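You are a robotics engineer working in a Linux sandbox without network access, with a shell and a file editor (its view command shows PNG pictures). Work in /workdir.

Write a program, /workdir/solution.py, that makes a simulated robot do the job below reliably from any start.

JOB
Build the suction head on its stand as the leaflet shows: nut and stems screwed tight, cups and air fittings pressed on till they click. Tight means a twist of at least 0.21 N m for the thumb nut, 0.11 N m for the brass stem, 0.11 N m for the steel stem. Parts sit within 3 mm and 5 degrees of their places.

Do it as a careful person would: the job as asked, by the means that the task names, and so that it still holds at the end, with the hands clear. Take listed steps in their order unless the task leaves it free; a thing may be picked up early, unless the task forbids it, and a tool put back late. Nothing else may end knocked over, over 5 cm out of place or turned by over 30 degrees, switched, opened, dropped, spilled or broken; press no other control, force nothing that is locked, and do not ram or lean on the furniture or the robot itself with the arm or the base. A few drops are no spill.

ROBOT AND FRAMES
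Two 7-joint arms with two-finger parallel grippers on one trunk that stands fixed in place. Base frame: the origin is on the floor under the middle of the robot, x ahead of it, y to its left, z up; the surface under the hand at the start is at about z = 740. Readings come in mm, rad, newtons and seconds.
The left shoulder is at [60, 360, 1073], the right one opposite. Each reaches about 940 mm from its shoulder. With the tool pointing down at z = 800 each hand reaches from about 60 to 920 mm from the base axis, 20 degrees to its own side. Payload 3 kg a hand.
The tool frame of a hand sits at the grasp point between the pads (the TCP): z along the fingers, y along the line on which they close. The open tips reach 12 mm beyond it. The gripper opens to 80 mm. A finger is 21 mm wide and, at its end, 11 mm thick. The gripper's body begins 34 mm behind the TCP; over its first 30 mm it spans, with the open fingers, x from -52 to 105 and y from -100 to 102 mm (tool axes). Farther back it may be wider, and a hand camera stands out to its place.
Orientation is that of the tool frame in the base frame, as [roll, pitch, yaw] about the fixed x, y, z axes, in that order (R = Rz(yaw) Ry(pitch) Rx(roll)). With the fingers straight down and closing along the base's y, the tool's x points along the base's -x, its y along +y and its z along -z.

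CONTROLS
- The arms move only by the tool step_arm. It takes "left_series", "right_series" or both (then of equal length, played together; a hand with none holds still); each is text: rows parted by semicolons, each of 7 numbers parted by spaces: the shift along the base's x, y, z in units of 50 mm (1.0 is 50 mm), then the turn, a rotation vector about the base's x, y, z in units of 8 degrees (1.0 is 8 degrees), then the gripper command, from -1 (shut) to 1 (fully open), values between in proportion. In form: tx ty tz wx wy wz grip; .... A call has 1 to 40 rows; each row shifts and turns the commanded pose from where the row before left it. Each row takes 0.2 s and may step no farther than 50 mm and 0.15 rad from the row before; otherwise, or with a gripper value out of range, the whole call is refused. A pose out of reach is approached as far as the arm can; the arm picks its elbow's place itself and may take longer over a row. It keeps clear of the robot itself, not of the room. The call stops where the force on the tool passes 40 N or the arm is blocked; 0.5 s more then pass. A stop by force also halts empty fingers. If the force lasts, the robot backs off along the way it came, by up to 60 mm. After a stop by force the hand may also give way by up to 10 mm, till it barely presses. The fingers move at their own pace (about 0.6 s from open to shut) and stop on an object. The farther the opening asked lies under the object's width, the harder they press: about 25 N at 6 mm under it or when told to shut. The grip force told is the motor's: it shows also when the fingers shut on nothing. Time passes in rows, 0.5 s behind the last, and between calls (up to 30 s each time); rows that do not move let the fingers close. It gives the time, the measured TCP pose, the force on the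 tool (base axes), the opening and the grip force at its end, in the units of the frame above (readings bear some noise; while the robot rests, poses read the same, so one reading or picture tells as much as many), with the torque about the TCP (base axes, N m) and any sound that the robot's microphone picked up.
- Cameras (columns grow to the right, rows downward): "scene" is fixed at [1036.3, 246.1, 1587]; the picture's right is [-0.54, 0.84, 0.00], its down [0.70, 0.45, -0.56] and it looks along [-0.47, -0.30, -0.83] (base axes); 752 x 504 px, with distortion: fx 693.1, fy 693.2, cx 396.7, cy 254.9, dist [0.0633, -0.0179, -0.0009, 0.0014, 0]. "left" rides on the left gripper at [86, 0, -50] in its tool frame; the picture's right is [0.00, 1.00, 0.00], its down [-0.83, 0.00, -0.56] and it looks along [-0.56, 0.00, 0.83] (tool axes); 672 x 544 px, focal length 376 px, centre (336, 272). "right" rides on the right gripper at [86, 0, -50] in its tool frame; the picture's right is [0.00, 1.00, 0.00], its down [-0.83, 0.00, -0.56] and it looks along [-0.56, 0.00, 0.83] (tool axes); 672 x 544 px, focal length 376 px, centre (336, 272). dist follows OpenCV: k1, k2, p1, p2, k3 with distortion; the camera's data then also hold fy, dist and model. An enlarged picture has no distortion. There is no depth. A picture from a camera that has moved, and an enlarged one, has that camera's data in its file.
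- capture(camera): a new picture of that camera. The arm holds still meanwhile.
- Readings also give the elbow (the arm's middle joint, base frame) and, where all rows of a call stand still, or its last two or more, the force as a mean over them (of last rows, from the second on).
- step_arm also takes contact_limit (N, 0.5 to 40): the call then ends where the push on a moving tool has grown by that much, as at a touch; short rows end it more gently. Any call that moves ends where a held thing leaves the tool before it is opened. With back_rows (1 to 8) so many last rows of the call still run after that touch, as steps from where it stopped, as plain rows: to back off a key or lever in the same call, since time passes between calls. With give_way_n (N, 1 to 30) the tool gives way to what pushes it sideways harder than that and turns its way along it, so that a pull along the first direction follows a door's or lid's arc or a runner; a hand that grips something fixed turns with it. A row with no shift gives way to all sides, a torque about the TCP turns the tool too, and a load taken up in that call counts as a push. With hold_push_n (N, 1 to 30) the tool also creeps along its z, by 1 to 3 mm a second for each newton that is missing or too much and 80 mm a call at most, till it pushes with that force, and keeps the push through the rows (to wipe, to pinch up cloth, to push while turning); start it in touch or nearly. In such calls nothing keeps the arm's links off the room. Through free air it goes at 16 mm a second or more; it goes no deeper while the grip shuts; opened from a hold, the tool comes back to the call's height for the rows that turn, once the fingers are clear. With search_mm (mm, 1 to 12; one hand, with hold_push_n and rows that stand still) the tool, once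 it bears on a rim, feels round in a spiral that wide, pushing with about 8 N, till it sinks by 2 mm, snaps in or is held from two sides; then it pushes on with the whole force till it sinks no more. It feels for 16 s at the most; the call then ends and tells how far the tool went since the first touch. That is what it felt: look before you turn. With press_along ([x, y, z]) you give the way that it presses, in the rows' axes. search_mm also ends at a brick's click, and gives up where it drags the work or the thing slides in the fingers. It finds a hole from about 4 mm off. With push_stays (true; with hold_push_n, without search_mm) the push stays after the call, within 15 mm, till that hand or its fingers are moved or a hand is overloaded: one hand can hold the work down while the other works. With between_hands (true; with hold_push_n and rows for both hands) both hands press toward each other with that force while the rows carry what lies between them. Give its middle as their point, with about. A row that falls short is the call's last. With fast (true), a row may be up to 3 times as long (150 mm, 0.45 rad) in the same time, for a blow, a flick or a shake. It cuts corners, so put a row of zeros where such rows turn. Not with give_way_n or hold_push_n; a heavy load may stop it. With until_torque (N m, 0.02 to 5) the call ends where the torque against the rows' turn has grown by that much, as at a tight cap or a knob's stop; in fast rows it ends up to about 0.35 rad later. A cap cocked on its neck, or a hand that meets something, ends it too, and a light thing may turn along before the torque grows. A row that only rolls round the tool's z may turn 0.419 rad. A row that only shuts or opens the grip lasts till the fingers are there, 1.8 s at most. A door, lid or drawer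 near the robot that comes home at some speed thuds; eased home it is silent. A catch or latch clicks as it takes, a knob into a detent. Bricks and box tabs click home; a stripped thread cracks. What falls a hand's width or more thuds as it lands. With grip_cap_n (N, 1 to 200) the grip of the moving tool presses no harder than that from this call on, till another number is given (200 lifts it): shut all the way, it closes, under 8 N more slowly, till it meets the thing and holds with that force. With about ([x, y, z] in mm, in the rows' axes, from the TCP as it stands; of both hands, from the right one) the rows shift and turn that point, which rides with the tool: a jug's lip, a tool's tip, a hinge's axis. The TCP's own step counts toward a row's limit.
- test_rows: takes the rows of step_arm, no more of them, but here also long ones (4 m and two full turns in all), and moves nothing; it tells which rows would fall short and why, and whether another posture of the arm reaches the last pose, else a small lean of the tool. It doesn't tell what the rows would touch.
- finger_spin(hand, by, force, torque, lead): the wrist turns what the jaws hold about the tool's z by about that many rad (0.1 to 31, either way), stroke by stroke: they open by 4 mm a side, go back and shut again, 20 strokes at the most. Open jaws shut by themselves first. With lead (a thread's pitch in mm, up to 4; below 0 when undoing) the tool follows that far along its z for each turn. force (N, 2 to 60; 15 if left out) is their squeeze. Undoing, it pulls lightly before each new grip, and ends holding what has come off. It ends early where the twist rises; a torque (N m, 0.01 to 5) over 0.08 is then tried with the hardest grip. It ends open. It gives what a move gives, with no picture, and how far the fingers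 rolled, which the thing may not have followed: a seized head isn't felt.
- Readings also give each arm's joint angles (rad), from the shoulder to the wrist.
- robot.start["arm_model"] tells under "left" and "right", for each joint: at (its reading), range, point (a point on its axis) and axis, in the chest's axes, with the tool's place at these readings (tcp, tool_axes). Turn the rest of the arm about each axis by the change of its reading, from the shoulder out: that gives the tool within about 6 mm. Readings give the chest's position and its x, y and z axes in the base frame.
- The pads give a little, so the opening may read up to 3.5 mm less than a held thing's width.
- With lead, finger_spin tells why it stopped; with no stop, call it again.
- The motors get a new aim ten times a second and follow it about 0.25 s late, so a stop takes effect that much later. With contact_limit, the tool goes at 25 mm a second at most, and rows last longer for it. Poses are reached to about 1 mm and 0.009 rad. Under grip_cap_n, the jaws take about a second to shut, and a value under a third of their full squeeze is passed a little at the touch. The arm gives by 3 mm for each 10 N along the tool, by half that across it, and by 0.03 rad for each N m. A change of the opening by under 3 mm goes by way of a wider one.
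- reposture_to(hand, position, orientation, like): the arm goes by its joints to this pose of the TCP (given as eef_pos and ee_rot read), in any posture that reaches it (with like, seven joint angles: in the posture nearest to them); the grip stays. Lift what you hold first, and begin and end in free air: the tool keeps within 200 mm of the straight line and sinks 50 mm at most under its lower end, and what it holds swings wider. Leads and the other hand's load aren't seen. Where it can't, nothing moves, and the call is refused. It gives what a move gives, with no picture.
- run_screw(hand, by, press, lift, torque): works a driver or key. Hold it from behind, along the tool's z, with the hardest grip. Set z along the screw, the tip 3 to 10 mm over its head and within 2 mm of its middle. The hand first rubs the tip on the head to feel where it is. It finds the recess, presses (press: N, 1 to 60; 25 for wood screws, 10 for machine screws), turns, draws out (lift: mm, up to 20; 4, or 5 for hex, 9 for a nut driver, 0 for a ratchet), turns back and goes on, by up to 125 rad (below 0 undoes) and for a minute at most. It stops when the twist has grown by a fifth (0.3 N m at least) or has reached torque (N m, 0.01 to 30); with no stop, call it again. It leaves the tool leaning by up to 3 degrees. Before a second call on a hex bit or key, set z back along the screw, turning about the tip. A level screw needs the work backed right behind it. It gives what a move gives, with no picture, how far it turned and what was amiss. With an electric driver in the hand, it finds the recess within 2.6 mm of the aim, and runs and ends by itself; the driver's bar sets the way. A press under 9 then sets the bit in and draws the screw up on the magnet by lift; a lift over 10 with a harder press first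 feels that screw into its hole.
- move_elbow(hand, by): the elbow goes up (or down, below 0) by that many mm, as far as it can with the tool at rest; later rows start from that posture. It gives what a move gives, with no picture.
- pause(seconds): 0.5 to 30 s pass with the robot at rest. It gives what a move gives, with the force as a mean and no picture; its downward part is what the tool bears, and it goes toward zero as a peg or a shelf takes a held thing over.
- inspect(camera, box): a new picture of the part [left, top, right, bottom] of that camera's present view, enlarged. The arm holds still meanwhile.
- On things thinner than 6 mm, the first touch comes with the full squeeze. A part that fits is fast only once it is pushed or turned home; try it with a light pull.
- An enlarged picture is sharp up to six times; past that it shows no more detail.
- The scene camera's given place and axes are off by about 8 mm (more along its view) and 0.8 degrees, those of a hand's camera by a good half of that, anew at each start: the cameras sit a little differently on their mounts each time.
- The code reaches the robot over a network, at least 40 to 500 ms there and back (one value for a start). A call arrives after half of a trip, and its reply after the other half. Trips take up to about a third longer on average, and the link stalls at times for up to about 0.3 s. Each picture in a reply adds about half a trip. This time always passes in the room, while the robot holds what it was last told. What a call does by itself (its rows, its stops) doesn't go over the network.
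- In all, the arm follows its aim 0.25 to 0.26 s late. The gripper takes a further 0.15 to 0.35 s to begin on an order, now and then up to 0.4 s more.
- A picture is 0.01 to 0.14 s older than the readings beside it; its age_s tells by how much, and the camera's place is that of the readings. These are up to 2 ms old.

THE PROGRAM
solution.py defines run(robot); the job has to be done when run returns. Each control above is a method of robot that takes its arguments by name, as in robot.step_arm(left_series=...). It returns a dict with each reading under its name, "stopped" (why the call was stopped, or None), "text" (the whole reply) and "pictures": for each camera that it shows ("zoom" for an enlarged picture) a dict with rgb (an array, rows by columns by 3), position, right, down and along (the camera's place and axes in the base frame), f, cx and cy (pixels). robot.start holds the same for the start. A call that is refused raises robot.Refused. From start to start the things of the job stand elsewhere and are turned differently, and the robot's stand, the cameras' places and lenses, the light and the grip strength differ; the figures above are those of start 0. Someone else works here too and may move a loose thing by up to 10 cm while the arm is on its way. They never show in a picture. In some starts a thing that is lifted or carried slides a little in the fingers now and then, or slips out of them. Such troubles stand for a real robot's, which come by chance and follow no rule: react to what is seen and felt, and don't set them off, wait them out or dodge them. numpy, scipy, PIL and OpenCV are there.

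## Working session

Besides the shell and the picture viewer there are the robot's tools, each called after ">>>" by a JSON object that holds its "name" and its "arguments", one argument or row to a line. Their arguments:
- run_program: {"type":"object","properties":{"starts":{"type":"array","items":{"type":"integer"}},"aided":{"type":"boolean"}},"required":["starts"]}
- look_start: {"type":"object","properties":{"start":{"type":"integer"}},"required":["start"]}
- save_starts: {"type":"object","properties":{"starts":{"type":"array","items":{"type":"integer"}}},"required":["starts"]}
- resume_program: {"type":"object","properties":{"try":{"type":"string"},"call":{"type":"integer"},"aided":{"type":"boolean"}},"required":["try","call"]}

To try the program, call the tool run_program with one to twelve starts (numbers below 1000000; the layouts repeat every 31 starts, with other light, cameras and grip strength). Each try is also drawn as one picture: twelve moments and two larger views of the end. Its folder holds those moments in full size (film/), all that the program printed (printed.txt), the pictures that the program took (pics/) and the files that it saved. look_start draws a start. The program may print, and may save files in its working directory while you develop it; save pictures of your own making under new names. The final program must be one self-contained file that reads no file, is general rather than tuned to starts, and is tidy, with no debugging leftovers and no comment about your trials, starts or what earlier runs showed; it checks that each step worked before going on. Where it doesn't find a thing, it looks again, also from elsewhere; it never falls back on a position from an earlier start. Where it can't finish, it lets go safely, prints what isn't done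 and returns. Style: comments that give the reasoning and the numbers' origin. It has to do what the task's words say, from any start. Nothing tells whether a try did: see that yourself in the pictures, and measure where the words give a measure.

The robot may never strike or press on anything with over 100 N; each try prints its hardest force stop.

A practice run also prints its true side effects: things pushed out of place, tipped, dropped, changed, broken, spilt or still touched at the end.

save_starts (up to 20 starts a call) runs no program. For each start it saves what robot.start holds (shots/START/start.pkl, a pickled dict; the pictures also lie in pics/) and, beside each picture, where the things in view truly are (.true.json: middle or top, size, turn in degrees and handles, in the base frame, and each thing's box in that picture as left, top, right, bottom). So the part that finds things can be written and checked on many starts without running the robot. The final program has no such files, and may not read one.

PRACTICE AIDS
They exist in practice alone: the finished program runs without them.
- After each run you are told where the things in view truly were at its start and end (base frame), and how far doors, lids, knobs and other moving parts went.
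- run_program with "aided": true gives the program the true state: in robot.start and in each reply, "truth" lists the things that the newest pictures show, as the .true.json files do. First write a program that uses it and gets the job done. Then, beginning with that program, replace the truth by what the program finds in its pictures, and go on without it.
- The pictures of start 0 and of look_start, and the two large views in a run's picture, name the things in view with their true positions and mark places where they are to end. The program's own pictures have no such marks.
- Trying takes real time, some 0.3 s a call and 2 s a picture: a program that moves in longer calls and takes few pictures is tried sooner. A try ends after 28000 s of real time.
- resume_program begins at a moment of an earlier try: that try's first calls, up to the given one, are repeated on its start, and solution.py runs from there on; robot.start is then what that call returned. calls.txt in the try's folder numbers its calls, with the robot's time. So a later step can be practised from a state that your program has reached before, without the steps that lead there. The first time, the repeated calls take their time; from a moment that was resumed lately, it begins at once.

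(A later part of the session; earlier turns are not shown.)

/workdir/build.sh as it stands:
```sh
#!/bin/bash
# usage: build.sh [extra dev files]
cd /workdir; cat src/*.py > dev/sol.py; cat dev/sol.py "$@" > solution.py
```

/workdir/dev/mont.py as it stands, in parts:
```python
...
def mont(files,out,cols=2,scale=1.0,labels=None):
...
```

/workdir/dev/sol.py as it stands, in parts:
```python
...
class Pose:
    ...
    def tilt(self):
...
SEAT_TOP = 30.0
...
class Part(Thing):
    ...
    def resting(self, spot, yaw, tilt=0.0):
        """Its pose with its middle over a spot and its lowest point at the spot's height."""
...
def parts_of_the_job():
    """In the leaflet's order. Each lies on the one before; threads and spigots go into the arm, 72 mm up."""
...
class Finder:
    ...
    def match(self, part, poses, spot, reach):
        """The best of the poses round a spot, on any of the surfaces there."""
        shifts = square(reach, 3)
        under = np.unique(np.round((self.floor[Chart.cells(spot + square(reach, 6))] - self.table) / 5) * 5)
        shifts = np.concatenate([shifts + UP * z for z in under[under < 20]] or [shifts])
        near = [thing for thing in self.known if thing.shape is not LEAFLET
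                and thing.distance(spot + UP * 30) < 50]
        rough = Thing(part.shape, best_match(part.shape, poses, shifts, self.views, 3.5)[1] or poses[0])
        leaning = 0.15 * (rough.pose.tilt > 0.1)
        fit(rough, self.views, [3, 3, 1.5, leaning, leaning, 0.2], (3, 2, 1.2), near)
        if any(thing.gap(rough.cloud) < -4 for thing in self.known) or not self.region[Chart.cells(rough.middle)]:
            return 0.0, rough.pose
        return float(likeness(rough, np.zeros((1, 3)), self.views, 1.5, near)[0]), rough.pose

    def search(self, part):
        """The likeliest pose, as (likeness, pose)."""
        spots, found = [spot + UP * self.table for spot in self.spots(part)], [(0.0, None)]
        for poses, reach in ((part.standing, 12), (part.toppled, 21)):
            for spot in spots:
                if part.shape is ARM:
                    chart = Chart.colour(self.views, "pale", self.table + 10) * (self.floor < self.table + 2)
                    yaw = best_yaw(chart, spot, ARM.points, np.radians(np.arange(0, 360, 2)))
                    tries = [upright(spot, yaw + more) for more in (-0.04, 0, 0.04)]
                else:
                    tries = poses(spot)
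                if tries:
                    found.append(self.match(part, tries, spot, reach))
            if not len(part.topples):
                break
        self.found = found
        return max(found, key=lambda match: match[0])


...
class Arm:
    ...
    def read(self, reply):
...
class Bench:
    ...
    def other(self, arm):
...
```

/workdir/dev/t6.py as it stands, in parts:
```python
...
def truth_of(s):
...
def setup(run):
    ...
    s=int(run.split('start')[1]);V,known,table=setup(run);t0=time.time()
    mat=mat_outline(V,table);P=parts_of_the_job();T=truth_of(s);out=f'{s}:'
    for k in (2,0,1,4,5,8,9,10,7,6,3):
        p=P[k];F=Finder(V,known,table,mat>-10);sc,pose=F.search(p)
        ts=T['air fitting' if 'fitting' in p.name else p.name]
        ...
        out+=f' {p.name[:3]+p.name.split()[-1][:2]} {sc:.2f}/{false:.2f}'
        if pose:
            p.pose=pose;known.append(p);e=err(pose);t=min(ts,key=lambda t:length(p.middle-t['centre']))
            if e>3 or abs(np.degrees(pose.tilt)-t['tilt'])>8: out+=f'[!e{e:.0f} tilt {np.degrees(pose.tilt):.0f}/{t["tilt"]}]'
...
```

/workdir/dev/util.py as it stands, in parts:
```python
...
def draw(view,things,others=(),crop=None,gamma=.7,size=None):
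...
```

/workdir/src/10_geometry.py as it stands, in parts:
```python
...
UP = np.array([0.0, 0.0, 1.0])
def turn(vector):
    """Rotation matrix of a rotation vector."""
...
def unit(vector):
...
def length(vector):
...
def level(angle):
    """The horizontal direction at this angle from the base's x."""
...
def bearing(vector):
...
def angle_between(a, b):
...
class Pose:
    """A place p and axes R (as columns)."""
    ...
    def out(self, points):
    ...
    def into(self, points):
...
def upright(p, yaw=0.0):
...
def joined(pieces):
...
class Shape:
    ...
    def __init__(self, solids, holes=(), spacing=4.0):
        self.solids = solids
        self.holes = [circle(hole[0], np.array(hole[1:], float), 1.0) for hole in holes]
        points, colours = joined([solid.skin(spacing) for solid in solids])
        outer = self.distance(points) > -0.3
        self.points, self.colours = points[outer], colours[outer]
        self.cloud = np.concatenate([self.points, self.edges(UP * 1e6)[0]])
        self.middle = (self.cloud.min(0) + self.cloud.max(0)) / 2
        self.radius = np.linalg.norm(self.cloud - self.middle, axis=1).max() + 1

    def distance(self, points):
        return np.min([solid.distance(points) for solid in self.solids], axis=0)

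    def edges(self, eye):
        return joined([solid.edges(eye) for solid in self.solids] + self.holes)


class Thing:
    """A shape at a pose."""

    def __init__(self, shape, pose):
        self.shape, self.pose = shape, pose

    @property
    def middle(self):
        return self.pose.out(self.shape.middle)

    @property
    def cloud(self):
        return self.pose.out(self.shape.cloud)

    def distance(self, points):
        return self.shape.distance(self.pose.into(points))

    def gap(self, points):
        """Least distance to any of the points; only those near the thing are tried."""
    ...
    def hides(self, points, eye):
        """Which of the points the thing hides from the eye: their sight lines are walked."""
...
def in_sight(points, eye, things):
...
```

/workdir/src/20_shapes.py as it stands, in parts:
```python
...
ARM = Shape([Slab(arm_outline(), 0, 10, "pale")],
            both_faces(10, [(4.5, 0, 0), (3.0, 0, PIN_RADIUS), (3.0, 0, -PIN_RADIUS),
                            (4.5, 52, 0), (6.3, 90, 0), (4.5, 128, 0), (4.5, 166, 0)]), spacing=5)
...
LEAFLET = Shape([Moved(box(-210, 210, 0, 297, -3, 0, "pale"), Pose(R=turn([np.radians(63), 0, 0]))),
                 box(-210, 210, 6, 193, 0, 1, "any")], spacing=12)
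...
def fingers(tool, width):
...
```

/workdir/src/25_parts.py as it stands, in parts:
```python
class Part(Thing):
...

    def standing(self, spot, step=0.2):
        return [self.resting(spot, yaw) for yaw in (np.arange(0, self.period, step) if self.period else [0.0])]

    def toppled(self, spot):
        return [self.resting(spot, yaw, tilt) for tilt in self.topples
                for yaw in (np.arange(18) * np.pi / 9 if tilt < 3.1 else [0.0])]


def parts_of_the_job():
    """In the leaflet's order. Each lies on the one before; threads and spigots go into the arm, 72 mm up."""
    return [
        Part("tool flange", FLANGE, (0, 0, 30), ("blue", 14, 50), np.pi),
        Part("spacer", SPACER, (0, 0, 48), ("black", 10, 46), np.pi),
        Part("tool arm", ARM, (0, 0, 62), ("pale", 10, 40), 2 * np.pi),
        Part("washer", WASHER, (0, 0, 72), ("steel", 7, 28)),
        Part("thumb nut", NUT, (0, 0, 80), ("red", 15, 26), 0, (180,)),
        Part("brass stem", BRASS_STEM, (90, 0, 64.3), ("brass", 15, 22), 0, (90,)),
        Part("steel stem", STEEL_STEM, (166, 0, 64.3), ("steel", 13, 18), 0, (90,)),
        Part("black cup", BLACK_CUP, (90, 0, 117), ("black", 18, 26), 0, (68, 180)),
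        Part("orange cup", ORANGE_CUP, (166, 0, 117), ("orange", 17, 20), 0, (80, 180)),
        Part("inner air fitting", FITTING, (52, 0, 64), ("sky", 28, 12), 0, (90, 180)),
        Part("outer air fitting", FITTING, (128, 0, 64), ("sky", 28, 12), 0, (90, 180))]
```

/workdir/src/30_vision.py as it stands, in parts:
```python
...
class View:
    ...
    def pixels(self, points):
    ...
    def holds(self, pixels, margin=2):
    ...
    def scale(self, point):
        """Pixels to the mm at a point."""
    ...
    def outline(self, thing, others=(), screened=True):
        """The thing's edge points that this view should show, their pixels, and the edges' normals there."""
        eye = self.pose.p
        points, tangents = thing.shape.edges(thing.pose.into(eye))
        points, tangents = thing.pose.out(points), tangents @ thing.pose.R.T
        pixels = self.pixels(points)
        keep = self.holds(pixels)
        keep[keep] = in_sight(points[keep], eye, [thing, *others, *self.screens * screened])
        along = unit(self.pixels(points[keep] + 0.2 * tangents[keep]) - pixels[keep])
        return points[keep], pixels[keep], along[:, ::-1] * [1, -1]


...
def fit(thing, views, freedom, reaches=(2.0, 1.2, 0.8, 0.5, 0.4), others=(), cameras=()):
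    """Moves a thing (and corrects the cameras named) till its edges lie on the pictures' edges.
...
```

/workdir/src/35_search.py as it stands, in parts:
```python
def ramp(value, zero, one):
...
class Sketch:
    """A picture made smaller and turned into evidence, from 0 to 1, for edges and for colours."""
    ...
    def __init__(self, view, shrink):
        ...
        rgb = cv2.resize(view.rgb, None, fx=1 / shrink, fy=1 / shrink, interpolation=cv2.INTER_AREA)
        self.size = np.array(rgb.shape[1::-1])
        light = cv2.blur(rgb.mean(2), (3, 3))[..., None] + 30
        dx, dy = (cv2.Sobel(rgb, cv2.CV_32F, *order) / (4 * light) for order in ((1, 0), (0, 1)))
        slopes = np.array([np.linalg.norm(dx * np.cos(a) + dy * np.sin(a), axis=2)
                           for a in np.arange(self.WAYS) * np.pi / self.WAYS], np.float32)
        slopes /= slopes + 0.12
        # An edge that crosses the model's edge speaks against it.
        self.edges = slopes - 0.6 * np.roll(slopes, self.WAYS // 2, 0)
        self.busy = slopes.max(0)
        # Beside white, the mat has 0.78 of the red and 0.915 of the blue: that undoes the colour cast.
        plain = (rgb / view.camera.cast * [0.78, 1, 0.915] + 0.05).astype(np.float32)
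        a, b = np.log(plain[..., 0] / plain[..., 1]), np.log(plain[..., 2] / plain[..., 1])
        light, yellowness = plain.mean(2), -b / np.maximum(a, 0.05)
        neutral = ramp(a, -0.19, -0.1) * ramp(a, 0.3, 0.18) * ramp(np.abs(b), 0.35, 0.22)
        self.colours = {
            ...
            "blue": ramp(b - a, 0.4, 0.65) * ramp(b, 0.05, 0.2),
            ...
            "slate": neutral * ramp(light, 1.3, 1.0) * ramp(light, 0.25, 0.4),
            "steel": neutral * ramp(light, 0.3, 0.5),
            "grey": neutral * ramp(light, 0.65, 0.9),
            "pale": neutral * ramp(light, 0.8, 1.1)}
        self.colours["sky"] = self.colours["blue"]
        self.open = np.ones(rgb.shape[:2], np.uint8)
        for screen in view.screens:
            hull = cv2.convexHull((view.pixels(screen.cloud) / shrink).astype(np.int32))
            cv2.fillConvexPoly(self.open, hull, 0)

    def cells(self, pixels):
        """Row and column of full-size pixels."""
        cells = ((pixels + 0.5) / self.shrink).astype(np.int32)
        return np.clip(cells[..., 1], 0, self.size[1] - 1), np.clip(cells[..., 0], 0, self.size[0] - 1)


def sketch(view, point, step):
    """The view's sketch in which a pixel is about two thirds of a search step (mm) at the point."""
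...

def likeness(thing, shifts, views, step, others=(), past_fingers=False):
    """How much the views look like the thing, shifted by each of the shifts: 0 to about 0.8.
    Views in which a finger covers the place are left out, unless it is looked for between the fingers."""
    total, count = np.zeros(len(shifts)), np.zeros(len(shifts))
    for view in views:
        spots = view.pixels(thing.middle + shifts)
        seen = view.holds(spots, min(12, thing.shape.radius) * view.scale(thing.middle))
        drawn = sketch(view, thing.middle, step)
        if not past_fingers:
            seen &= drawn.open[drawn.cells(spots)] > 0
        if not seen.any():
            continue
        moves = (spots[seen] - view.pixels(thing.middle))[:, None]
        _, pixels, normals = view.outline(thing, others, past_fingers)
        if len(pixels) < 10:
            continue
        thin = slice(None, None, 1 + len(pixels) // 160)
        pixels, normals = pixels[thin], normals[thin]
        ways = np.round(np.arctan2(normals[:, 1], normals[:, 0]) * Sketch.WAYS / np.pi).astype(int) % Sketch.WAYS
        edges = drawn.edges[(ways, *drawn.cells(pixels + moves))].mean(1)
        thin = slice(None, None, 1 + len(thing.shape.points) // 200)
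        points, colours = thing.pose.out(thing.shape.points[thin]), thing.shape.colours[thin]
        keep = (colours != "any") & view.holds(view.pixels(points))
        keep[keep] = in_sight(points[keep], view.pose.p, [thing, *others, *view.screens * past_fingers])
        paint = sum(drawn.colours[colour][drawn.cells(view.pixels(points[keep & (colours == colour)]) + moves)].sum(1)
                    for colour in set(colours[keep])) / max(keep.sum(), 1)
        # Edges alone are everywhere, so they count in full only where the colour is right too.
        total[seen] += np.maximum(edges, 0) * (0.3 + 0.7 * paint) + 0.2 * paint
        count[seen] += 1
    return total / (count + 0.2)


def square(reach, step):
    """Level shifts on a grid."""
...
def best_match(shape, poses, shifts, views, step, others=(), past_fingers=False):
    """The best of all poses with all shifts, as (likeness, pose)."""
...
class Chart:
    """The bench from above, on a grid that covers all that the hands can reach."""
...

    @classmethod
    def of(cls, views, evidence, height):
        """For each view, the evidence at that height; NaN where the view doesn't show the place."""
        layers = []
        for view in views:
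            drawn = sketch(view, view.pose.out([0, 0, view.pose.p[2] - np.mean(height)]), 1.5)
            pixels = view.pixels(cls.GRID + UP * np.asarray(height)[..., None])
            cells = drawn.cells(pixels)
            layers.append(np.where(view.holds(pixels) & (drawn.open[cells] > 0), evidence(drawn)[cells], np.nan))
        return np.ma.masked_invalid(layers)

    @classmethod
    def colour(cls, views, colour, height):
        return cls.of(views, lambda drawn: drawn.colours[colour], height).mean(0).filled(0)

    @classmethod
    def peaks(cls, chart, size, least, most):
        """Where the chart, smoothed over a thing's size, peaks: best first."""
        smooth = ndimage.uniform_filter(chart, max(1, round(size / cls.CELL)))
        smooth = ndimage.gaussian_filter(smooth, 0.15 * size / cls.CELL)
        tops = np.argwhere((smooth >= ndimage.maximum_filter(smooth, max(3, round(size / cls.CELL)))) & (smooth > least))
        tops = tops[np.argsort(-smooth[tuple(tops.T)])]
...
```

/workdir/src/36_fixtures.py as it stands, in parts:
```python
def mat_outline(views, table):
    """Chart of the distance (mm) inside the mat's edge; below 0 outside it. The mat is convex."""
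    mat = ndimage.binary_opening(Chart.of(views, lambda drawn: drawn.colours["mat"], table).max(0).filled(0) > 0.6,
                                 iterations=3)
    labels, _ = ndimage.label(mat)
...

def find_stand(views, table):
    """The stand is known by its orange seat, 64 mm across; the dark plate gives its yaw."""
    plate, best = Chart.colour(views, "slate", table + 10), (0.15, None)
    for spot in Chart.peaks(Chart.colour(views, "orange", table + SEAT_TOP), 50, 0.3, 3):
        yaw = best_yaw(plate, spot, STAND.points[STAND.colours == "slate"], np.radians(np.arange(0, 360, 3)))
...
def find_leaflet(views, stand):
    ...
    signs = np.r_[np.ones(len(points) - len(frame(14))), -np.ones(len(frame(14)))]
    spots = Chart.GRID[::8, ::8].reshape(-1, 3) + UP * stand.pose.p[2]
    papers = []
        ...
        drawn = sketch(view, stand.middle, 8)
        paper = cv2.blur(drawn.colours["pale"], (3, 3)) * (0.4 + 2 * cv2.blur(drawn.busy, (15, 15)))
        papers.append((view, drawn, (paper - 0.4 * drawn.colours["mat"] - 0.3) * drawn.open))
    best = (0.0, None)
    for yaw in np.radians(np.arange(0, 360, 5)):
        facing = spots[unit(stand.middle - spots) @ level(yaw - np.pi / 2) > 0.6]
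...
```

View /workdir/v/a.png

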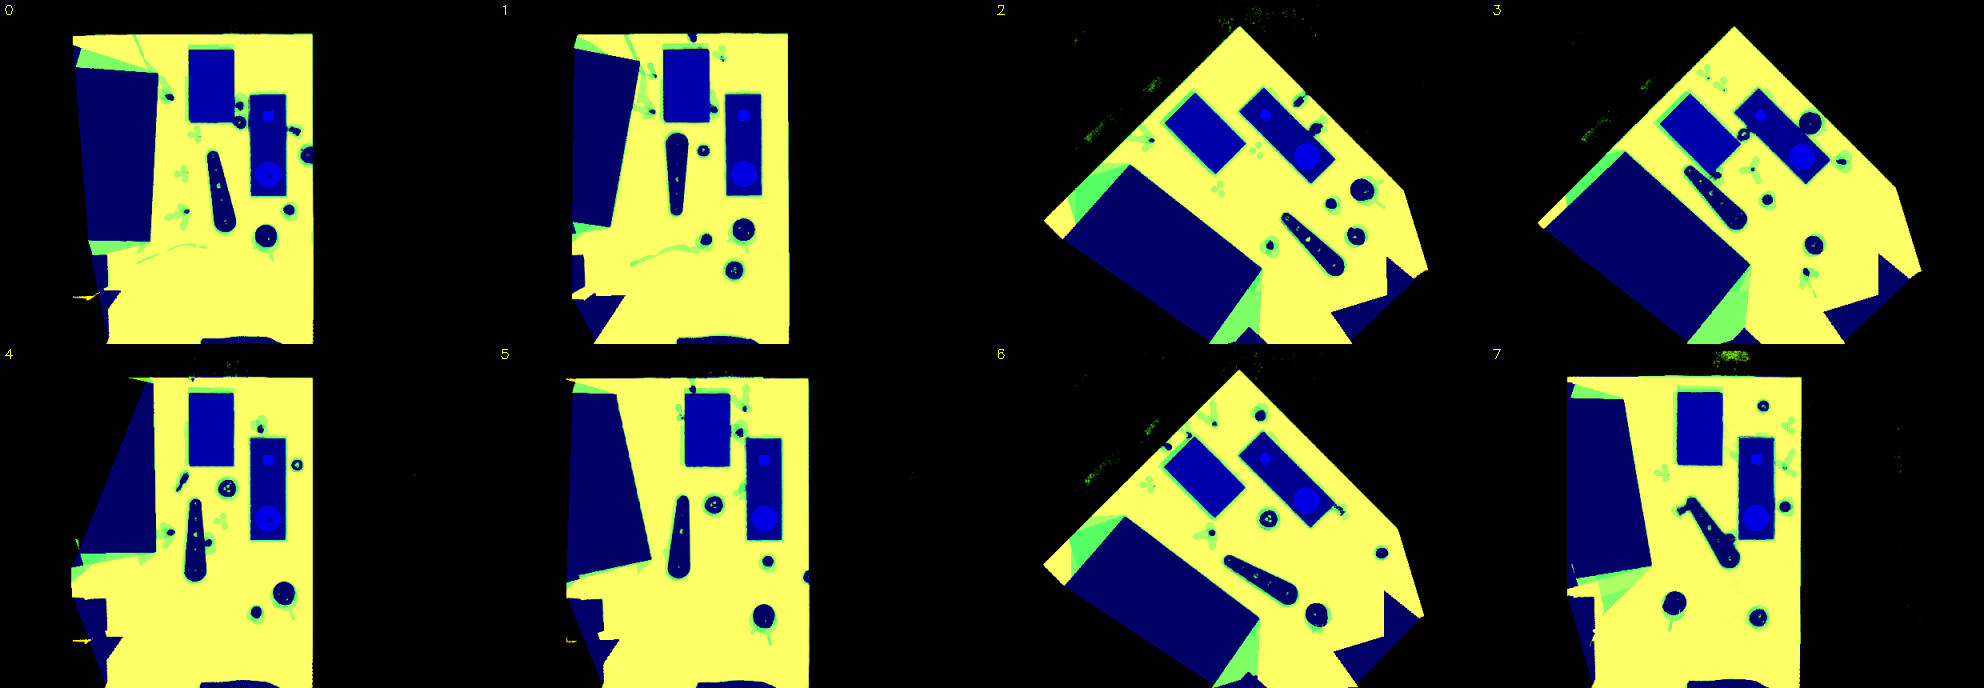

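```bash
cd /workdir && python3 - <<'E'
s=open('src/10_geometry.py').read()
s=s.replace('''        self.radius = np.linalg.norm(self.cloud - self.middle, axis=1).max() + 1
''','''        self.radius = np.linalg.norm(self.cloud - self.middle, axis=1).max() + 1
        self.round = len(solids) == 1 and isinstance(solids[0], Lathe) and not any(hole[1] or hole[2] for hole in holes)
        self.looks = {}
''')
s=s.replace('''        return joined([solid.edges(eye) for solid in self.solids] + self.holes)

''','''        return joined([solid.edges(eye) for solid in self.solids] + self.holes)

    def look(self, eye):
        """A sample of the edges (points, tangents) and of the faces (points, colours) that show from about there.
        It is kept, for directions 4 degrees apart, as a search asks for it many times."""
        way = eye - self.middle
        spin = bearing(way) * self.round
        key = (round((bearing(way) - spin) / 0.07), round(angle_between(way, UP) / 0.07), round(4 * np.log(length(way))))
        if key not in self.looks:
            eye = self.middle + turn(UP * key[0] * 0.07) @ turn([0, key[1] * 0.07, 0]) @ UP * np.exp(key[2] / 4)
            self.looks[key] = []
            for points, more in (self.edges(eye), (self.points, self.colours)):
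                seen = np.flatnonzero(~Thing(self, Pose()).hides(points, eye))
                seen = seen[::1 + len(seen) // 130]
                self.looks[key] += [points[seen], more[seen]]
        points, tangents, faces, colours = self.looks[key]
        back = turn(UP * spin).T
        return points @ back, tangents @ back, faces @ back, colours

''')
open('src/10_geometry.py','w').write(s)

s=open('src/30_vision.py').read()
s=s.replace('''        along = unit(self.pixels(points[keep] + 0.2 * tangents[keep]) - pixels[keep])
        return points[keep], pixels[keep], along[:, ::-1] * [1, -1]
''','''        return points[keep], pixels[keep], self.normals(points[keep], tangents[keep])

    def normals(self, points, tangents):
        return unit(self.pixels(points + 0.2 * tangents) - self.pixels(points))[:, ::-1] * [1, -1]
''')
open('src/30_vision.py','w').write(s)

s=open('src/35_search.py').read()
s=s.replace("self.edges = slopes - 0.6 * np.roll(slopes, self.WAYS // 2, 0)","self.edges = (slopes - 0.6 * np.roll(slopes, self.WAYS // 2, 0)).astype(np.float16)")
s=s.replace('''        self.colours["sky"] = self.colours["blue"]
''','''        self.colours = {name: (255 * evidence).astype(np.uint8) for name, evidence in self.colours.items()}
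''')
s=s.replace('''            hull = cv2.convexHull((view.pixels(screen.cloud) / shrink).astype(np.int32))
            cv2.fillConvexPoly(self.open, hull, 0)
''','''            hull = cv2.convexHull((view.pixels(screen.cloud) / shrink).astype(np.int32))
            cv2.fillConvexPoly(self.open, hull, 0)

    def colour(self, name):
        return self.colours[name] / np.float32(255)
''')
a=s.index('def likeness');b=s.index('def square')
s=s[:a]+'''def likeness(thing, shifts, views, step, others=(), past_fingers=False):
    """How much the views look like the thing, shifted by each of the shifts: 0 to about 0.8.
    Views in which a finger covers the place are left out, unless it is looked for between the fingers."""
    total, count = np.zeros(len(shifts)), np.zeros(len(shifts))
    for view in views:
        spots, eye = view.pixels(thing.middle + shifts), view.pose.p
        seen = view.holds(spots, min(8, thing.shape.radius) * view.scale(thing.middle))
        drawn = sketch(view, thing.middle, step)
        if not past_fingers:
            seen &= drawn.open[drawn.cells(spots)] > 0
        if not seen.any():
            continue
        moves = (spots[seen] - view.pixels(thing.middle))[:, None].astype(np.float32)
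        points, tangents, faces, colours = thing.shape.look(thing.pose.into(eye))
        points, tangents, faces = thing.pose.out(points), tangents @ thing.pose.R.T, thing.pose.out(faces)
        covers = [*others, *view.screens * past_fingers]
        edge, face = in_sight(points, eye, covers), in_sight(faces, eye, covers) & (colours != "any")
        if edge.sum() < 10:
            continue
        normals = view.normals(points[edge], tangents[edge])
        ways = np.round(np.arctan2(normals[:, 1], normals[:, 0]) * Sketch.WAYS / np.pi).astype(int) % Sketch.WAYS
        edges = drawn.edges[(ways, *drawn.cells(view.pixels(points[edge]), moves))].mean(1, dtype=np.float32)
        paint = sum(drawn.colours[colour][drawn.cells(view.pixels(faces[face & (colours == colour)]), moves)].sum(1)
                    for colour in set(colours[face])) / max(255 * face.sum(), 1)
        # Edges alone are everywhere, so they count in full only where the colour is right too.
        total[seen] += edge.mean() * (np.maximum(edges, 0) * (0.3 + 0.7 * paint) + 0.2 * paint)
        count[seen] += edge.mean()
    return total / (count + 0.2)


'''+s[b:]
s=s.replace('''    def cells(self, pixels):
        """Row and column of full-size pixels."""
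        cells = ((pixels + 0.5) / self.shrink).astype(np.int32)
''','''    def cells(self, pixels, moves=0):
        """Row and column of full-size pixels."""
        cells = ((pixels.astype(np.float32) + 0.5 + moves) / self.shrink).astype(np.int32)
''')
a=s.index('    @classmethod\n    def of(');b=s.index('    @classmethod\n    def peaks')
s=s[:a]+'''    @classmethod
    def layers(cls, views, colour, height):
        """For each view, the evidence for a colour at that height; masked where the view doesn't show the place."""
        layers = []
        for view in views:
            drawn = sketch(view, view.pose.out([0, 0, view.pose.p[2] - height]), 2.5)
            lens = np.array([[view.f, 0, view.centre[0]], [0, view.f, view.centre[1]], [0, 0, drawn.shrink]])
            corner = view.pose.into([cls.X[0], cls.Y[0], height])
            mapping = lens @ np.column_stack([view.pose.R[1] * cls.CELL, view.pose.R[0] * cls.CELL, corner])
            shown, evidence = (cv2.warpPerspective(image, mapping, (len(cls.Y), len(cls.X)),
                                                   flags=cv2.INTER_LINEAR | cv2.WARP_INVERSE_MAP)
                               for image in (drawn.open, drawn.colour(colour)))
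            layers.append(np.ma.masked_array(evidence, shown == 0))
        return np.ma.array(layers)

    @classmethod
    def colour(cls, views, colour, height):
        return cls.layers(views, colour, height).mean(0).filled(0)

'''+s[b:]
open('src/35_search.py','w').write(s)

s=open('src/36_fixtures.py').read()
s=s.replace('''ndimage.binary_opening(Chart.of(views, lambda drawn: drawn.colours["mat"], table).max(0).filled(0) > 0.6,
                                 iterations=3)''','''ndimage.binary_opening(Chart.layers(views, "mat", table).max(0).filled(0) > 0.6, iterations=3)''')
s=s.replace('drawn.colours["pale"]','drawn.colour("pale")').replace('drawn.colours["mat"]','drawn.colour("mat")')
s=s.replace("spots = Chart.GRID[::8, ::8]","spots = Chart.GRID[::10, ::10]").replace("np.arange(0, 360, 5)","np.arange(0, 360, 6)")
s=s.replace("def find_stand(views, table):","def find_stand(views, table):")
open('src/36_fixtures.py','w').write(s)
for f in('src/20_shapes.py','src/25_parts.py'):
    s=open(f).read().replace('"sky"','"blue"');open(f,'w').write(s)
E
cat > src/37_finder.py <<'E'
def heights_of(things, table):
    """Chart of the height above the table of what a part could lie on; pins and the like are left out."""
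    chart = np.zeros(Chart.GRID.shape[:2], np.float32)
    for thing in things:
        cloud, cells = thing.cloud, Chart.cells(thing.cloud)
        np.maximum.at(chart, cells, cloud[:, 2] - table)
    return ndimage.grey_opening(ndimage.grey_closing(chart, 5), 5)


class Finder:
    """Looks for parts in a set of views, within a region of the chart, among the things known already."""

    SURE = 0.45  # a likeness that only the part itself reaches

    def __init__(self, views, known, table, region):
        self.views, self.table = views, table
        self.known = [thing for thing in known if thing.shape is not LEAFLET]
        self.floor = heights_of(self.known, table)
        self.bare = ndimage.maximum_filter(self.floor, 3) < 2
        self.region = region & (self.floor < 22)

    def chart(self, colour, height):
        """A colour's evidence at a height above the mat, or above the plate, arm or tray (10 to 16 mm up)."""
        low, high = (Chart.colour(self.views, colour, self.table + height + more) for more in (0, 12))
        return np.where(self.floor < 5, low, high) * self.region

    def spots(self, part, lying):
        """Likely places: patches of its colour on the bare mat and on the fixtures, and whatever isn't mat."""
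        colour, height, size = part.cue
        patch = self.chart(colour, 8 if lying else height)
        odd = 1 - Chart.layers(self.views, "mat", self.table + 7).max(0).filled(1)
        spots = []
        for chart, least, most in ((patch * self.bare, 0.06, 3), (odd * self.region * self.bare, 0.3, 4),
                                   (patch * ~self.bare, 0.06, 5)):
            spots += [spot for spot in Chart.peaks(chart, size, least, most) if all(length(spot - s) > 8 for s in spots)]
        return [spot + UP * self.table for spot in spots]

    def arm_poses(self, spot):
        """The tool arm is long: first its pale patch is matched on the chart."""
        chart = self.chart("pale", 10) * self.bare
        outline = ARM.solids[0].lines[0][::4] - ARM.middle
        points = np.concatenate([outline * [0.95, 0.75, 0], outline * [1.06, 1.35, 0]])
        signs, middles, best = np.repeat([1, -0.7], len(outline)), spot + square(80, 5), (-np.inf, None)
        for yaw in np.radians(np.arange(0, 360, 5)):
            near = middles[np.abs((middles - spot) @ level(yaw + np.pi / 2)) < 12]
            scores = chart[Chart.cells(near[:, None] + points @ turn(UP * yaw).T)] @ signs
            if scores.max() > best[0]:
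                best = (scores.max(), upright(near[scores.argmax()], yaw))
        return [best[1] @ upright([0, 0, 0], more) @ Pose(-ARM.middle * [1, 1, 0]) for more in (-0.04, 0, 0.04)]

    def match(self, part, poses, spot, reach):
        """The best of the poses round a spot, on any of the surfaces there."""
        under = np.unique(np.round(self.floor[Chart.cells(spot + square(reach, 6))] / 8) * 8)
        shifts = np.concatenate([square(reach, 3) + UP * z for z in {0, *under[under < 22]}])
        score, pose = best_match(part.shape, poses, shifts, self.views, 3.5)
        if score < 0.2:
            return 0.0, None
        thing, leaning = Thing(part.shape, pose), 0.15 * (pose.tilt > 0.1)
        near = [other for other in self.known if other.gap(thing.cloud) < 25]
        fit(thing, self.views, [3, 3, 2, leaning, leaning, 0.2], (3, 2, 1.2), near)
        if any(other.gap(thing.cloud) < -3.5 for other in near) or not self.region[Chart.cells(thing.middle)]:
            return 0.0, None
        return float(likeness(thing, np.zeros((1, 3)), self.views, 2, near)[0]), thing.pose

    def search(self, part):
        """The likeliest pose, as (likeness, pose)."""
        found = [(0.0, None)]
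        for lying in (False, True)[:1 + bool(len(part.topples))]:
            for spot in self.spots(part, lying):
                poses = self.arm_poses(spot) if part.shape is ARM else part.toppled(spot) if lying else part.standing(spot)
                found.append(self.match(part, poses, spot, 18 if lying else 12))
                if found[-1][0] > self.SURE and not EXHAUST:
                    break
            else:
                continue
            break
        self.found = found
        return max(found, key=lambda match: match[0])


EXHAUST = True
E
./build.sh; sed -i 's/F=Finder(V,known,table,mat>-10)/F=Finder(V,known,table,region)/; s/mat=mat_outline(V,table);/mat=mat_outline(V,table);G=Chart.GRID;region=(mat>-12)\&(known[2].pose.into(G)[...,1]<10)\&(np.hypot(G[...,0]-60,np.abs(G[...,1])-360)<940);/' dev/t6.py
cat > dev/par.sh <<'E'
#!/bin/bash
# usage: par.sh script args...   (splits the args over two processes)
export OMP_NUM_THREADS=1 OPENBLAS_NUM_THREADS=1
s=$1; shift; a=(); b=(); i=0
for x in "$@"; do if (( i++ % 2 )); then b+=("$x"); else a+=("$x"); fi; done
python3 $s "${a[@]}" > /tmp/a.txt 2>&1 & python3 $s "${b[@]}" > /tmp/b.txt 2>&1; wait; cat /tmp/a.txt /tmp/b.txt
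E
chmod +x dev/par.sh; timeout 560 dev/par.sh dev/t6.py runs/009_start* runs/010_start*
```

```text
0: tooar 0.64/0.18 toofl 0.61/0.00 spasp 0.60/0.21 thunu 0.63/0.00 brast 0.50/0.26 oracu 0.56/0.00 innfi 0.47/0.29 outfi 0.43/0.29 blacu 0.56/0.45 stest 0.41/0.41[!e113 tilt 92/0] waswa 0.67/0.28 44s
23: tooar 0.60/0.17 toofl 0.64/0.25 spasp 0.56/0.24[!e4 tilt 0/0] thunu 0.65/0.00[!e3 tilt 0/0] brast 0.49/0.30 oracu 0.53/0.00[!e3 tilt 78/80] innfi 0.49/0.33[!e4 tilt 0/0] outfi 0.47/0.33[!e3 tilt 0/0] blacu 0.56/0.27 stest 0.41/0.41[!e339 tilt 0/0] waswa 0.27/0.27[!e64 tilt 0/0] 39s
12: tooar 0.50/0.00 toofl 0.61/0.00 spasp 0.61/0.22 thunu 0.66/0.00 brast 0.49/0.32 oracu 0.68/0.00 innfi 0.50/0.18 outfi 0.47/0.18 blacu 0.59/0.35 stest 0.33/0.33[!e170 tilt 90/0] waswa 0.56/0.26 41s
29: tooar 0.60/0.00 toofl 0.58/0.00 spasp 0.53/0.22 thunu 0.64/0.00 brast 0.47/0.20 oracu 0.50/0.00 innfi 0.52/0.25 outfi 0.48/0.25[!e3 tilt 0/0] blacu 0.33/0.33[!e336 tilt 174/146] stest 0.36/0.36[!e434 tilt 0/0] waswa 0.00/0.00[!!] 49s
6: tooar 0.59/0.00 toofl 0.60/0.00 spasp 0.57/0.23 thunu 0.66/0.00 brast 0.54/0.25 oracu 0.68/0.19 innfi 0.50/0.34 outfi 0.46/0.34 blacu 0.58/0.28 stest 0.43/0.39 waswa 0.58/0.29 41s
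10: tooar 0.62/0.19[!e4 tilt 0/0] toofl 0.56/0.00[!e3 tilt 0/0] spasp 0.49/0.29[!e4 tilt 0/0] thunu 0.64/0.00[!e3 tilt 0/0] brast 0.45/0.20[!e4 tilt 0/0] oracu 0.65/0.34[!e5 tilt 0/0] innfi 0.48/0.00[!e3 tilt 0/0] outfi 0.44/0.18[!e3 tilt 0/0] blacu 0.57/0.29[!e3 tilt 68/67] stest 0.41/0.41[!e230 tilt 0/0] waswa 0.61/0.32[!e4 tilt 0/0] 48s
5: tooar 0.61/0.23[!e5 tilt 0/0] toofl 0.60/0.26[!e4 tilt 0/0] spasp 0.56/0.00[!e4 tilt 0/0] thunu 0.66/0.00[!e5 tilt 0/0] brast 0.52/0.21[!e4 tilt 0/0] oracu 0.69/0.42[!e5 tilt 0/0] innfi 0.49/0.49[!e48 tilt 0/0] outfi 0.44/0.32[!e6 tilt 0/0] blacu 0.55/0.23[!e4 tilt 0/0] stest 0.39/0.39[!e303 tilt 86/0] waswa 0.63/0.28[!e4 tilt 0/0] 45s
15: tooar 0.63/0.25 toofl 0.61/0.00 spasp 0.63/0.00 thunu 0.67/0.00 brast 0.55/0.23 oracu 0.70/0.00 innfi 0.49/0.25 outfi 0.45/0.25 blacu 0.45/0.22 stest 0.31/0.31[!e227 tilt 92/0] waswa 0.58/0.26 38s
3: tooar 0.57/0.00 toofl 0.63/0.00 spasp 0.52/0.26 thunu 0.68/0.00 brast 0.49/0.27 oracu 0.67/0.00 innfi 0.43/0.35 outfi 0.41/0.35 blacu 0.58/0.37 stest 0.34/0.34[!e337 tilt 93/0] waswa 0.62/0.00 46s
7: tooar 0.59/0.00 toofl 0.60/0.00 spasp 0.59/0.20 thunu 0.67/0.00 brast 0.40/0.00 oracu 0.66/0.00 innfi 0.44/0.41 outfi 0.41/0.41 blacu 0.58/0.29 stest 0.36/0.36[!e321 tilt 94/0] waswa 0.62/0.26 45s
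```

```bash
cd /workdir && cat > dev/t8.py <<'E'
from t6 import *
ims=[]
for run,name,k in [(f'runs/010_start{s}','steel stem',6) for s in(3,7,12,15)]+[('runs/010_start29','black cup',7),('runs/010_start29','washer',3),('runs/009_start23','washer',3)]:
    s=int(run.split('start')[1]);V,known,table=setup(run);t=truth_of(s)[name][0];p=parts_of_the_job()[k]
    c=np.array(t['centre'],float)
    p.pose=p.resting(np.r_[c[:2],t['foot_top_z'][0]],0,0)
    fit(p,V,[3,3,1,0,0,0],(3,2,1))
    print(name,s,[round(likeness(p,np.zeros((1,3)),[v],2)[0]*1.2,2) for v in V],p.middle-c)
    for v in V: ims.append(draw(v,[],crop=(c,80),size=220,gamma=.8))
    for v in V[:1]: ims.append(draw(v,[p],crop=(c,80),size=220,gamma=.8))
mont(ims,'v/a.png',8,1)
E
python3 dev/t8.py
```

```text
steel stem 3 [np.float64(0.56), np.float64(0.55), np.float64(0.59)] [-1.216 -0.533 -0.366]
steel stem 7 [np.float64(0.6), np.float64(0.57), np.float64(0.53)] [ 0.796 -0.089  0.644]
steel stem 12 [np.float64(0.55), np.float64(0.64), np.float64(0.65)] [-0.17   0.561 -0.342]
steel stem 15 [np.float64(0.71), np.float64(0.52), np.float64(0.56)] [-0.916 -0.66  -0.371]
black cup 29 [np.float64(0.32), np.float64(0.54), np.float64(0.35)] [ 0.58   0.799 -8.716]
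washer 29 [np.float64(0.63), np.float64(0.38), np.float64(0.25)] [-0.719  1.494  0.495]
washer 23 [np.float64(0.33), np.float64(0.36), np.float64(0.33)] [0.055 0.538 1.395]
```

View /workdir/v/a.png

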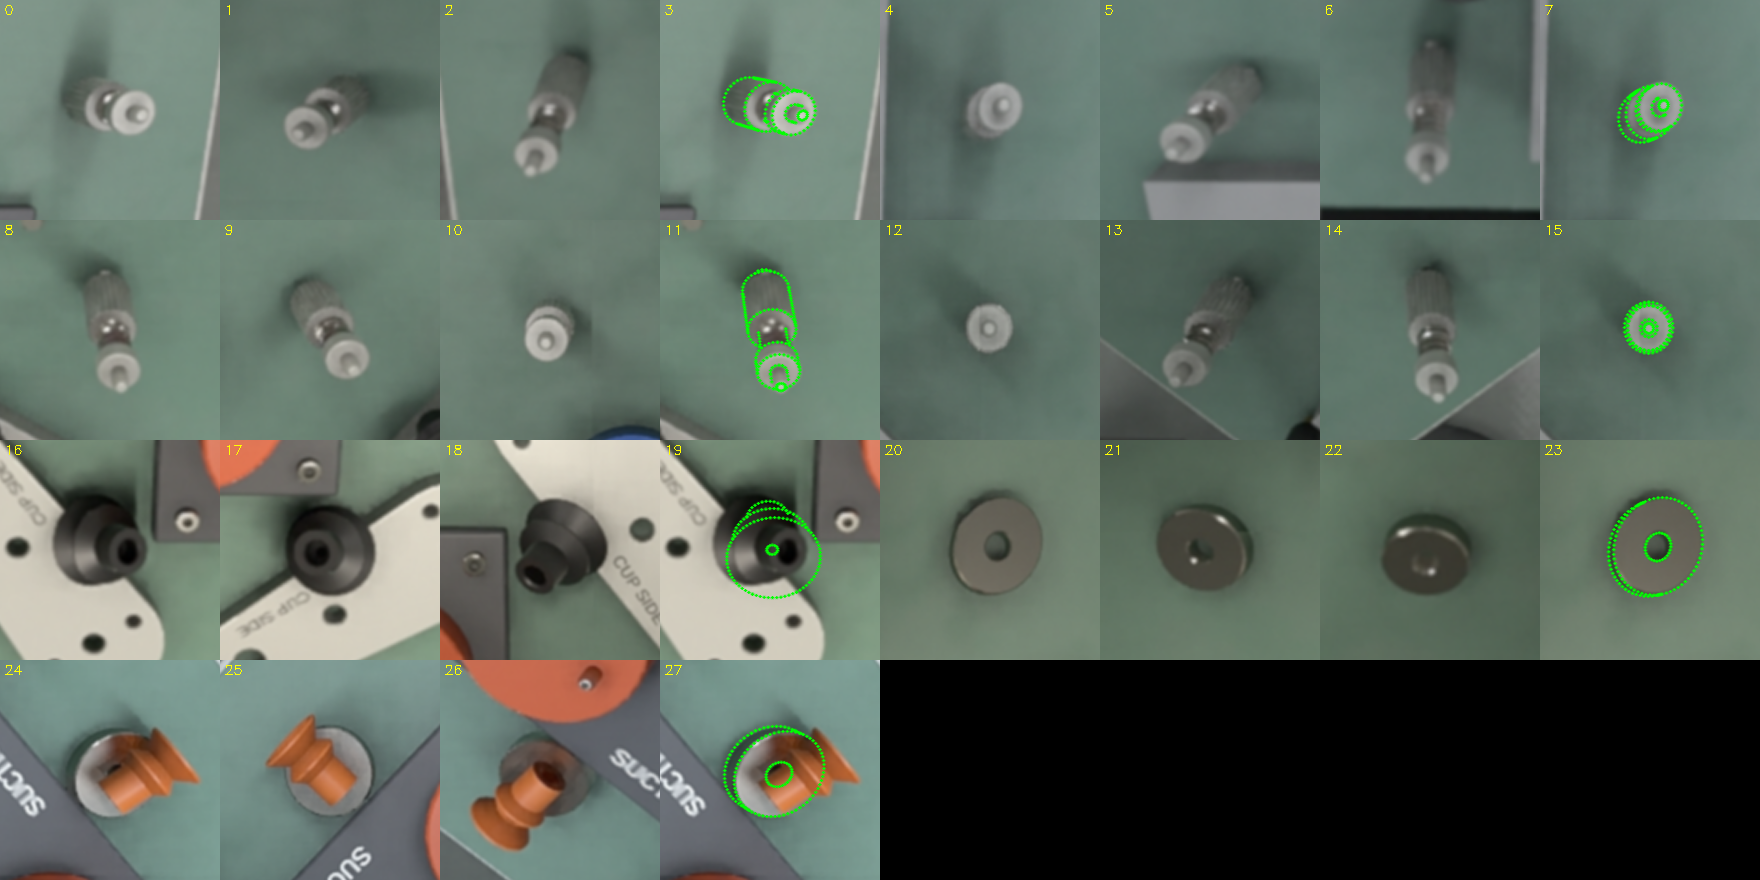

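```bash
cd /workdir && python3 - <<'E'
s=open('src/35_search.py').read()
s=s.replace('''        return cls.layers(views, colour, height).mean(0).filled(0)
''','''        """What lies at that height shows in every view; a thing at another height in some only."""
        layers = cls.layers(views, colour, height)
        return (layers.mean(0) + layers.min(0)).filled(0) / 2
''')
s=s.replace('''        """Where the chart, smoothed over a thing's size, peaks: best first."""
        smooth = ndimage.uniform_filter(chart, max(1, round(size / cls.CELL)))
        smooth = ndimage.gaussian_filter(smooth, 0.15 * size / cls.CELL)
''','''        """The middles of patches of about that size that stand out from their surroundings, best first."""
        smooth = np.subtract(*(share * cv2.GaussianBlur(chart.astype(np.float32), (0, 0), spread * size / cls.CELL)
                               for share, spread in ((1, 0.3), (0.7, 0.8))))
''')
s=s.replace('"steel": neutral * ramp(light, 0.3, 0.5)','"steel": neutral * ramp(light, 0.1, 0.3)')
open('src/35_search.py','w').write(s)
s=open('src/36_fixtures.py').read()
s=s.replace('table + SEAT_TOP), 50, 0.3, 3)','table + SEAT_TOP), 60, 0.1, 3)')
open('src/36_fixtures.py','w').write(s)
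s=open('src/25_parts.py').read()
s=s.replace('("steel", 13, 18)','("steel", 52, 15)')
s=s.replace('''    def standing(self, spot, step=0.2):
        return [self.resting(spot, yaw) for yaw in (np.arange(0, self.period, step) if self.period else [0.0])]

    def toppled(self, spot):
        return [self.resting(spot, yaw, tilt) for tilt in self.topples
                for yaw in (np.arange(18) * np.pi / 9 if tilt < 3.1 else [0.0])]
''','''    def poses(self, spot, tilts):
        """All the ways it can be turned at those tilts, in steps of 12 to 20 degrees."""
        level_yaws = np.arange(0, self.period, 0.2) if self.period else [0.0]
        return [self.resting(spot, yaw, tilt) for tilt in tilts
                for yaw in (np.arange(18) * np.pi / 9 if 0 < tilt < 3.1 else level_yaws)]
''')
open('src/25_parts.py','w').write(s)
s=open('src/37_finder.py').read()
a=s.index('    def spots(');b=s.index('    def arm_poses')
s=s[:a]+'''    def spots(self, part, lying):
        """Likely places: patches of its colour on the bare mat and on the fixtures, and whatever isn't mat."""
        colour, height, size = part.cue
        patch = self.chart(colour, 8 if lying else height)
        odd = 1 - Chart.layers(self.views, "mat", self.table + 8).max(0).filled(1)
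        spots = []
        for chart, most in ((patch * self.bare, 3), (odd * self.clear, 4), (patch * ~self.bare, 4)):
            spots += [spot for spot in Chart.peaks(chart, size, 0.03, most) if all(length(spot - s) > 8 for s in spots)]
        return [spot + UP * self.table for spot in spots]

    def fixtures(self):
        """Spots all over the fixtures, where a part may not stand out by its colour."""
        return Chart.GRID[::12, ::12][(ndimage.maximum_filter(self.floor, 9) > 2)[::12, ::12] & self.region[::12, ::12]] \\
            + UP * self.table

'''+s[b:]
s=s.replace('''        self.region = region & (self.floor < 22)
''','''        self.region = region & (self.floor < 22)
        self.clear = ndimage.binary_erosion(region, iterations=8) & (ndimage.maximum_filter(self.floor, 7) < 2)
''')
a=s.index('    def search(');
s=s[:a]+'''    def trials(self, part):
        """Poses, a spot and how far round it to look, from the usual to the rare."""
        for spot in self.spots(part, False):
            yield self.arm_poses(spot) if part.shape is ARM else part.poses(spot, [0]), spot, 12
        lying = self.spots(part, True) if len(part.topples) else []
        for spot in lying:
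            yield part.poses(spot, part.topples), spot, 18
        for spot in self.fixtures() if part.shape is not ARM else []:
            yield part.poses(spot, [0]), spot, 12
        # Propped on an edge, a part may have any tilt.
        for spot in lying:
            yield part.poses(spot, np.radians([35, 110, 145])), spot, 12

    def search(self, part):
        """The likeliest pose, as (likeness, pose)."""
        best = (0.0, None)
        self.found = []
        for trial in self.trials(part):
            self.found.append(self.match(part, *trial))
            best = max(best, self.found[-1], key=lambda match: match[0])
            if best[0] > self.SURE:
                break
        return best


'''
open('src/37_finder.py','w').write(s)
s=open('dev/t6.py').read()
s=s.replace("        if pose:\n","        if false>.33: out+=str([q.p.round()+0 for a,q in F.found if a==false][0].tolist())\n        if pose:\n").replace('e>3 or','e>6 or')
open('dev/t6.py','w').write(s)
E
./build.sh; timeout 560 dev/par.sh dev/t6.py runs/009_start* runs/010_start*
```

```text
0: tooar 0.64/0.00 toofl 0.61/0.00 spasp 0.60/0.00 thunu 0.63/0.00 brast 0.50/0.00 oracu 0.56/0.00 innfi 0.47/0.00 outfi 0.43/0.32 blacu 0.56/0.00 stest 0.55/0.00 waswa 0.69/0.00 22s
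23: tooar 0.60/0.00 toofl 0.65/0.00 spasp 0.56/0.00 thunu 0.65/0.00 brast 0.49/0.30 oracu 0.53/0.00 innfi 0.47/0.00 outfi 0.49/0.26 blacu 0.56/0.00 stest 0.49/0.28 waswa 0.58/0.58[806.0, 74.0, 761.0][!e306 tilt 0/0] 13s
12: tooar 0.50/0.00 toofl 0.60/0.00 spasp 0.61/0.00 thunu 0.66/0.00 brast 0.49/0.34[610.0, 154.0, 741.0] oracu 0.68/0.18 innfi 0.46/0.00 outfi 0.50/0.00 blacu 0.59/0.00 stest 0.57/0.00 waswa 0.56/0.00 10s
29: tooar 0.60/0.00 toofl 0.58/0.00 spasp 0.53/0.22 thunu 0.64/0.00 brast 0.48/0.00 oracu 0.49/0.00 innfi 0.48/0.00 outfi 0.52/0.00 blacu 0.59/0.33[283.0, -22.0, 745.0] stest 0.54/0.30 waswa 0.55/0.00 27s
6: tooar 0.59/0.00 toofl 0.60/0.00 spasp 0.57/0.00 thunu 0.66/0.00 brast 0.54/0.00 oracu 0.68/0.00 innfi 0.46/0.00 outfi 0.50/0.00 blacu 0.58/0.00 stest 0.51/0.39[311.0, -242.0, 740.0] waswa 0.59/0.00 10s
10: tooar 0.62/0.00 toofl 0.56/0.00 spasp 0.49/0.00 thunu 0.64/0.00 brast 0.45/0.00 oracu 0.65/0.00 innfi 0.48/0.00 outfi 0.44/0.32 blacu 0.48/0.48[574.0, 5.0, 734.0][!e17 tilt 0/67] stest 0.49/0.00 waswa 0.61/0.00 28s
5: tooar 0.61/0.00 toofl 0.60/0.00 spasp 0.56/0.00 thunu 0.66/0.00 brast 0.52/0.00 oracu 0.69/0.00 innfi 0.49/0.49[395.0, -69.0, 745.0][!e48 tilt 0/0] outfi 0.35/0.35[602.0, 255.0, 773.0][!e336 tilt 177/0] blacu 0.49/0.40[897.0, 447.0, 775.0][!e5 tilt 24/0] stest 0.50/0.00 waswa 0.64/0.00 36s
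15: tooar 0.63/0.00 toofl 0.61/0.00 spasp 0.63/0.00 thunu 0.67/0.00 brast 0.55/0.00 oracu 0.70/0.00 innfi 0.49/0.00 outfi 0.45/0.33[615.0, 228.0, 769.0] blacu 0.45/0.00 stest 0.57/0.00 waswa 0.58/0.00 22s
3: tooar 0.57/0.00 toofl 0.63/0.00 spasp 0.52/0.19 thunu 0.68/0.00 brast 0.49/0.00 oracu 0.67/0.00 innfi 0.43/0.33[463.0, -175.0, 742.0] outfi 0.41/0.33[463.0, -175.0, 742.0] blacu 0.58/0.00 stest 0.54/0.00 waswa 0.62/0.00 28s
7: tooar 0.59/0.00 toofl 0.60/0.00 spasp 0.59/0.00 thunu 0.67/0.00 brast 0.38/0.27 oracu 0.66/0.00 innfi 0.44/0.34[433.0, -8.0, 768.0] outfi 0.41/0.34[433.0, -8.0, 768.0] blacu 0.58/0.00 stest 0.53/0.00 waswa 0.62/0.00 41s
```

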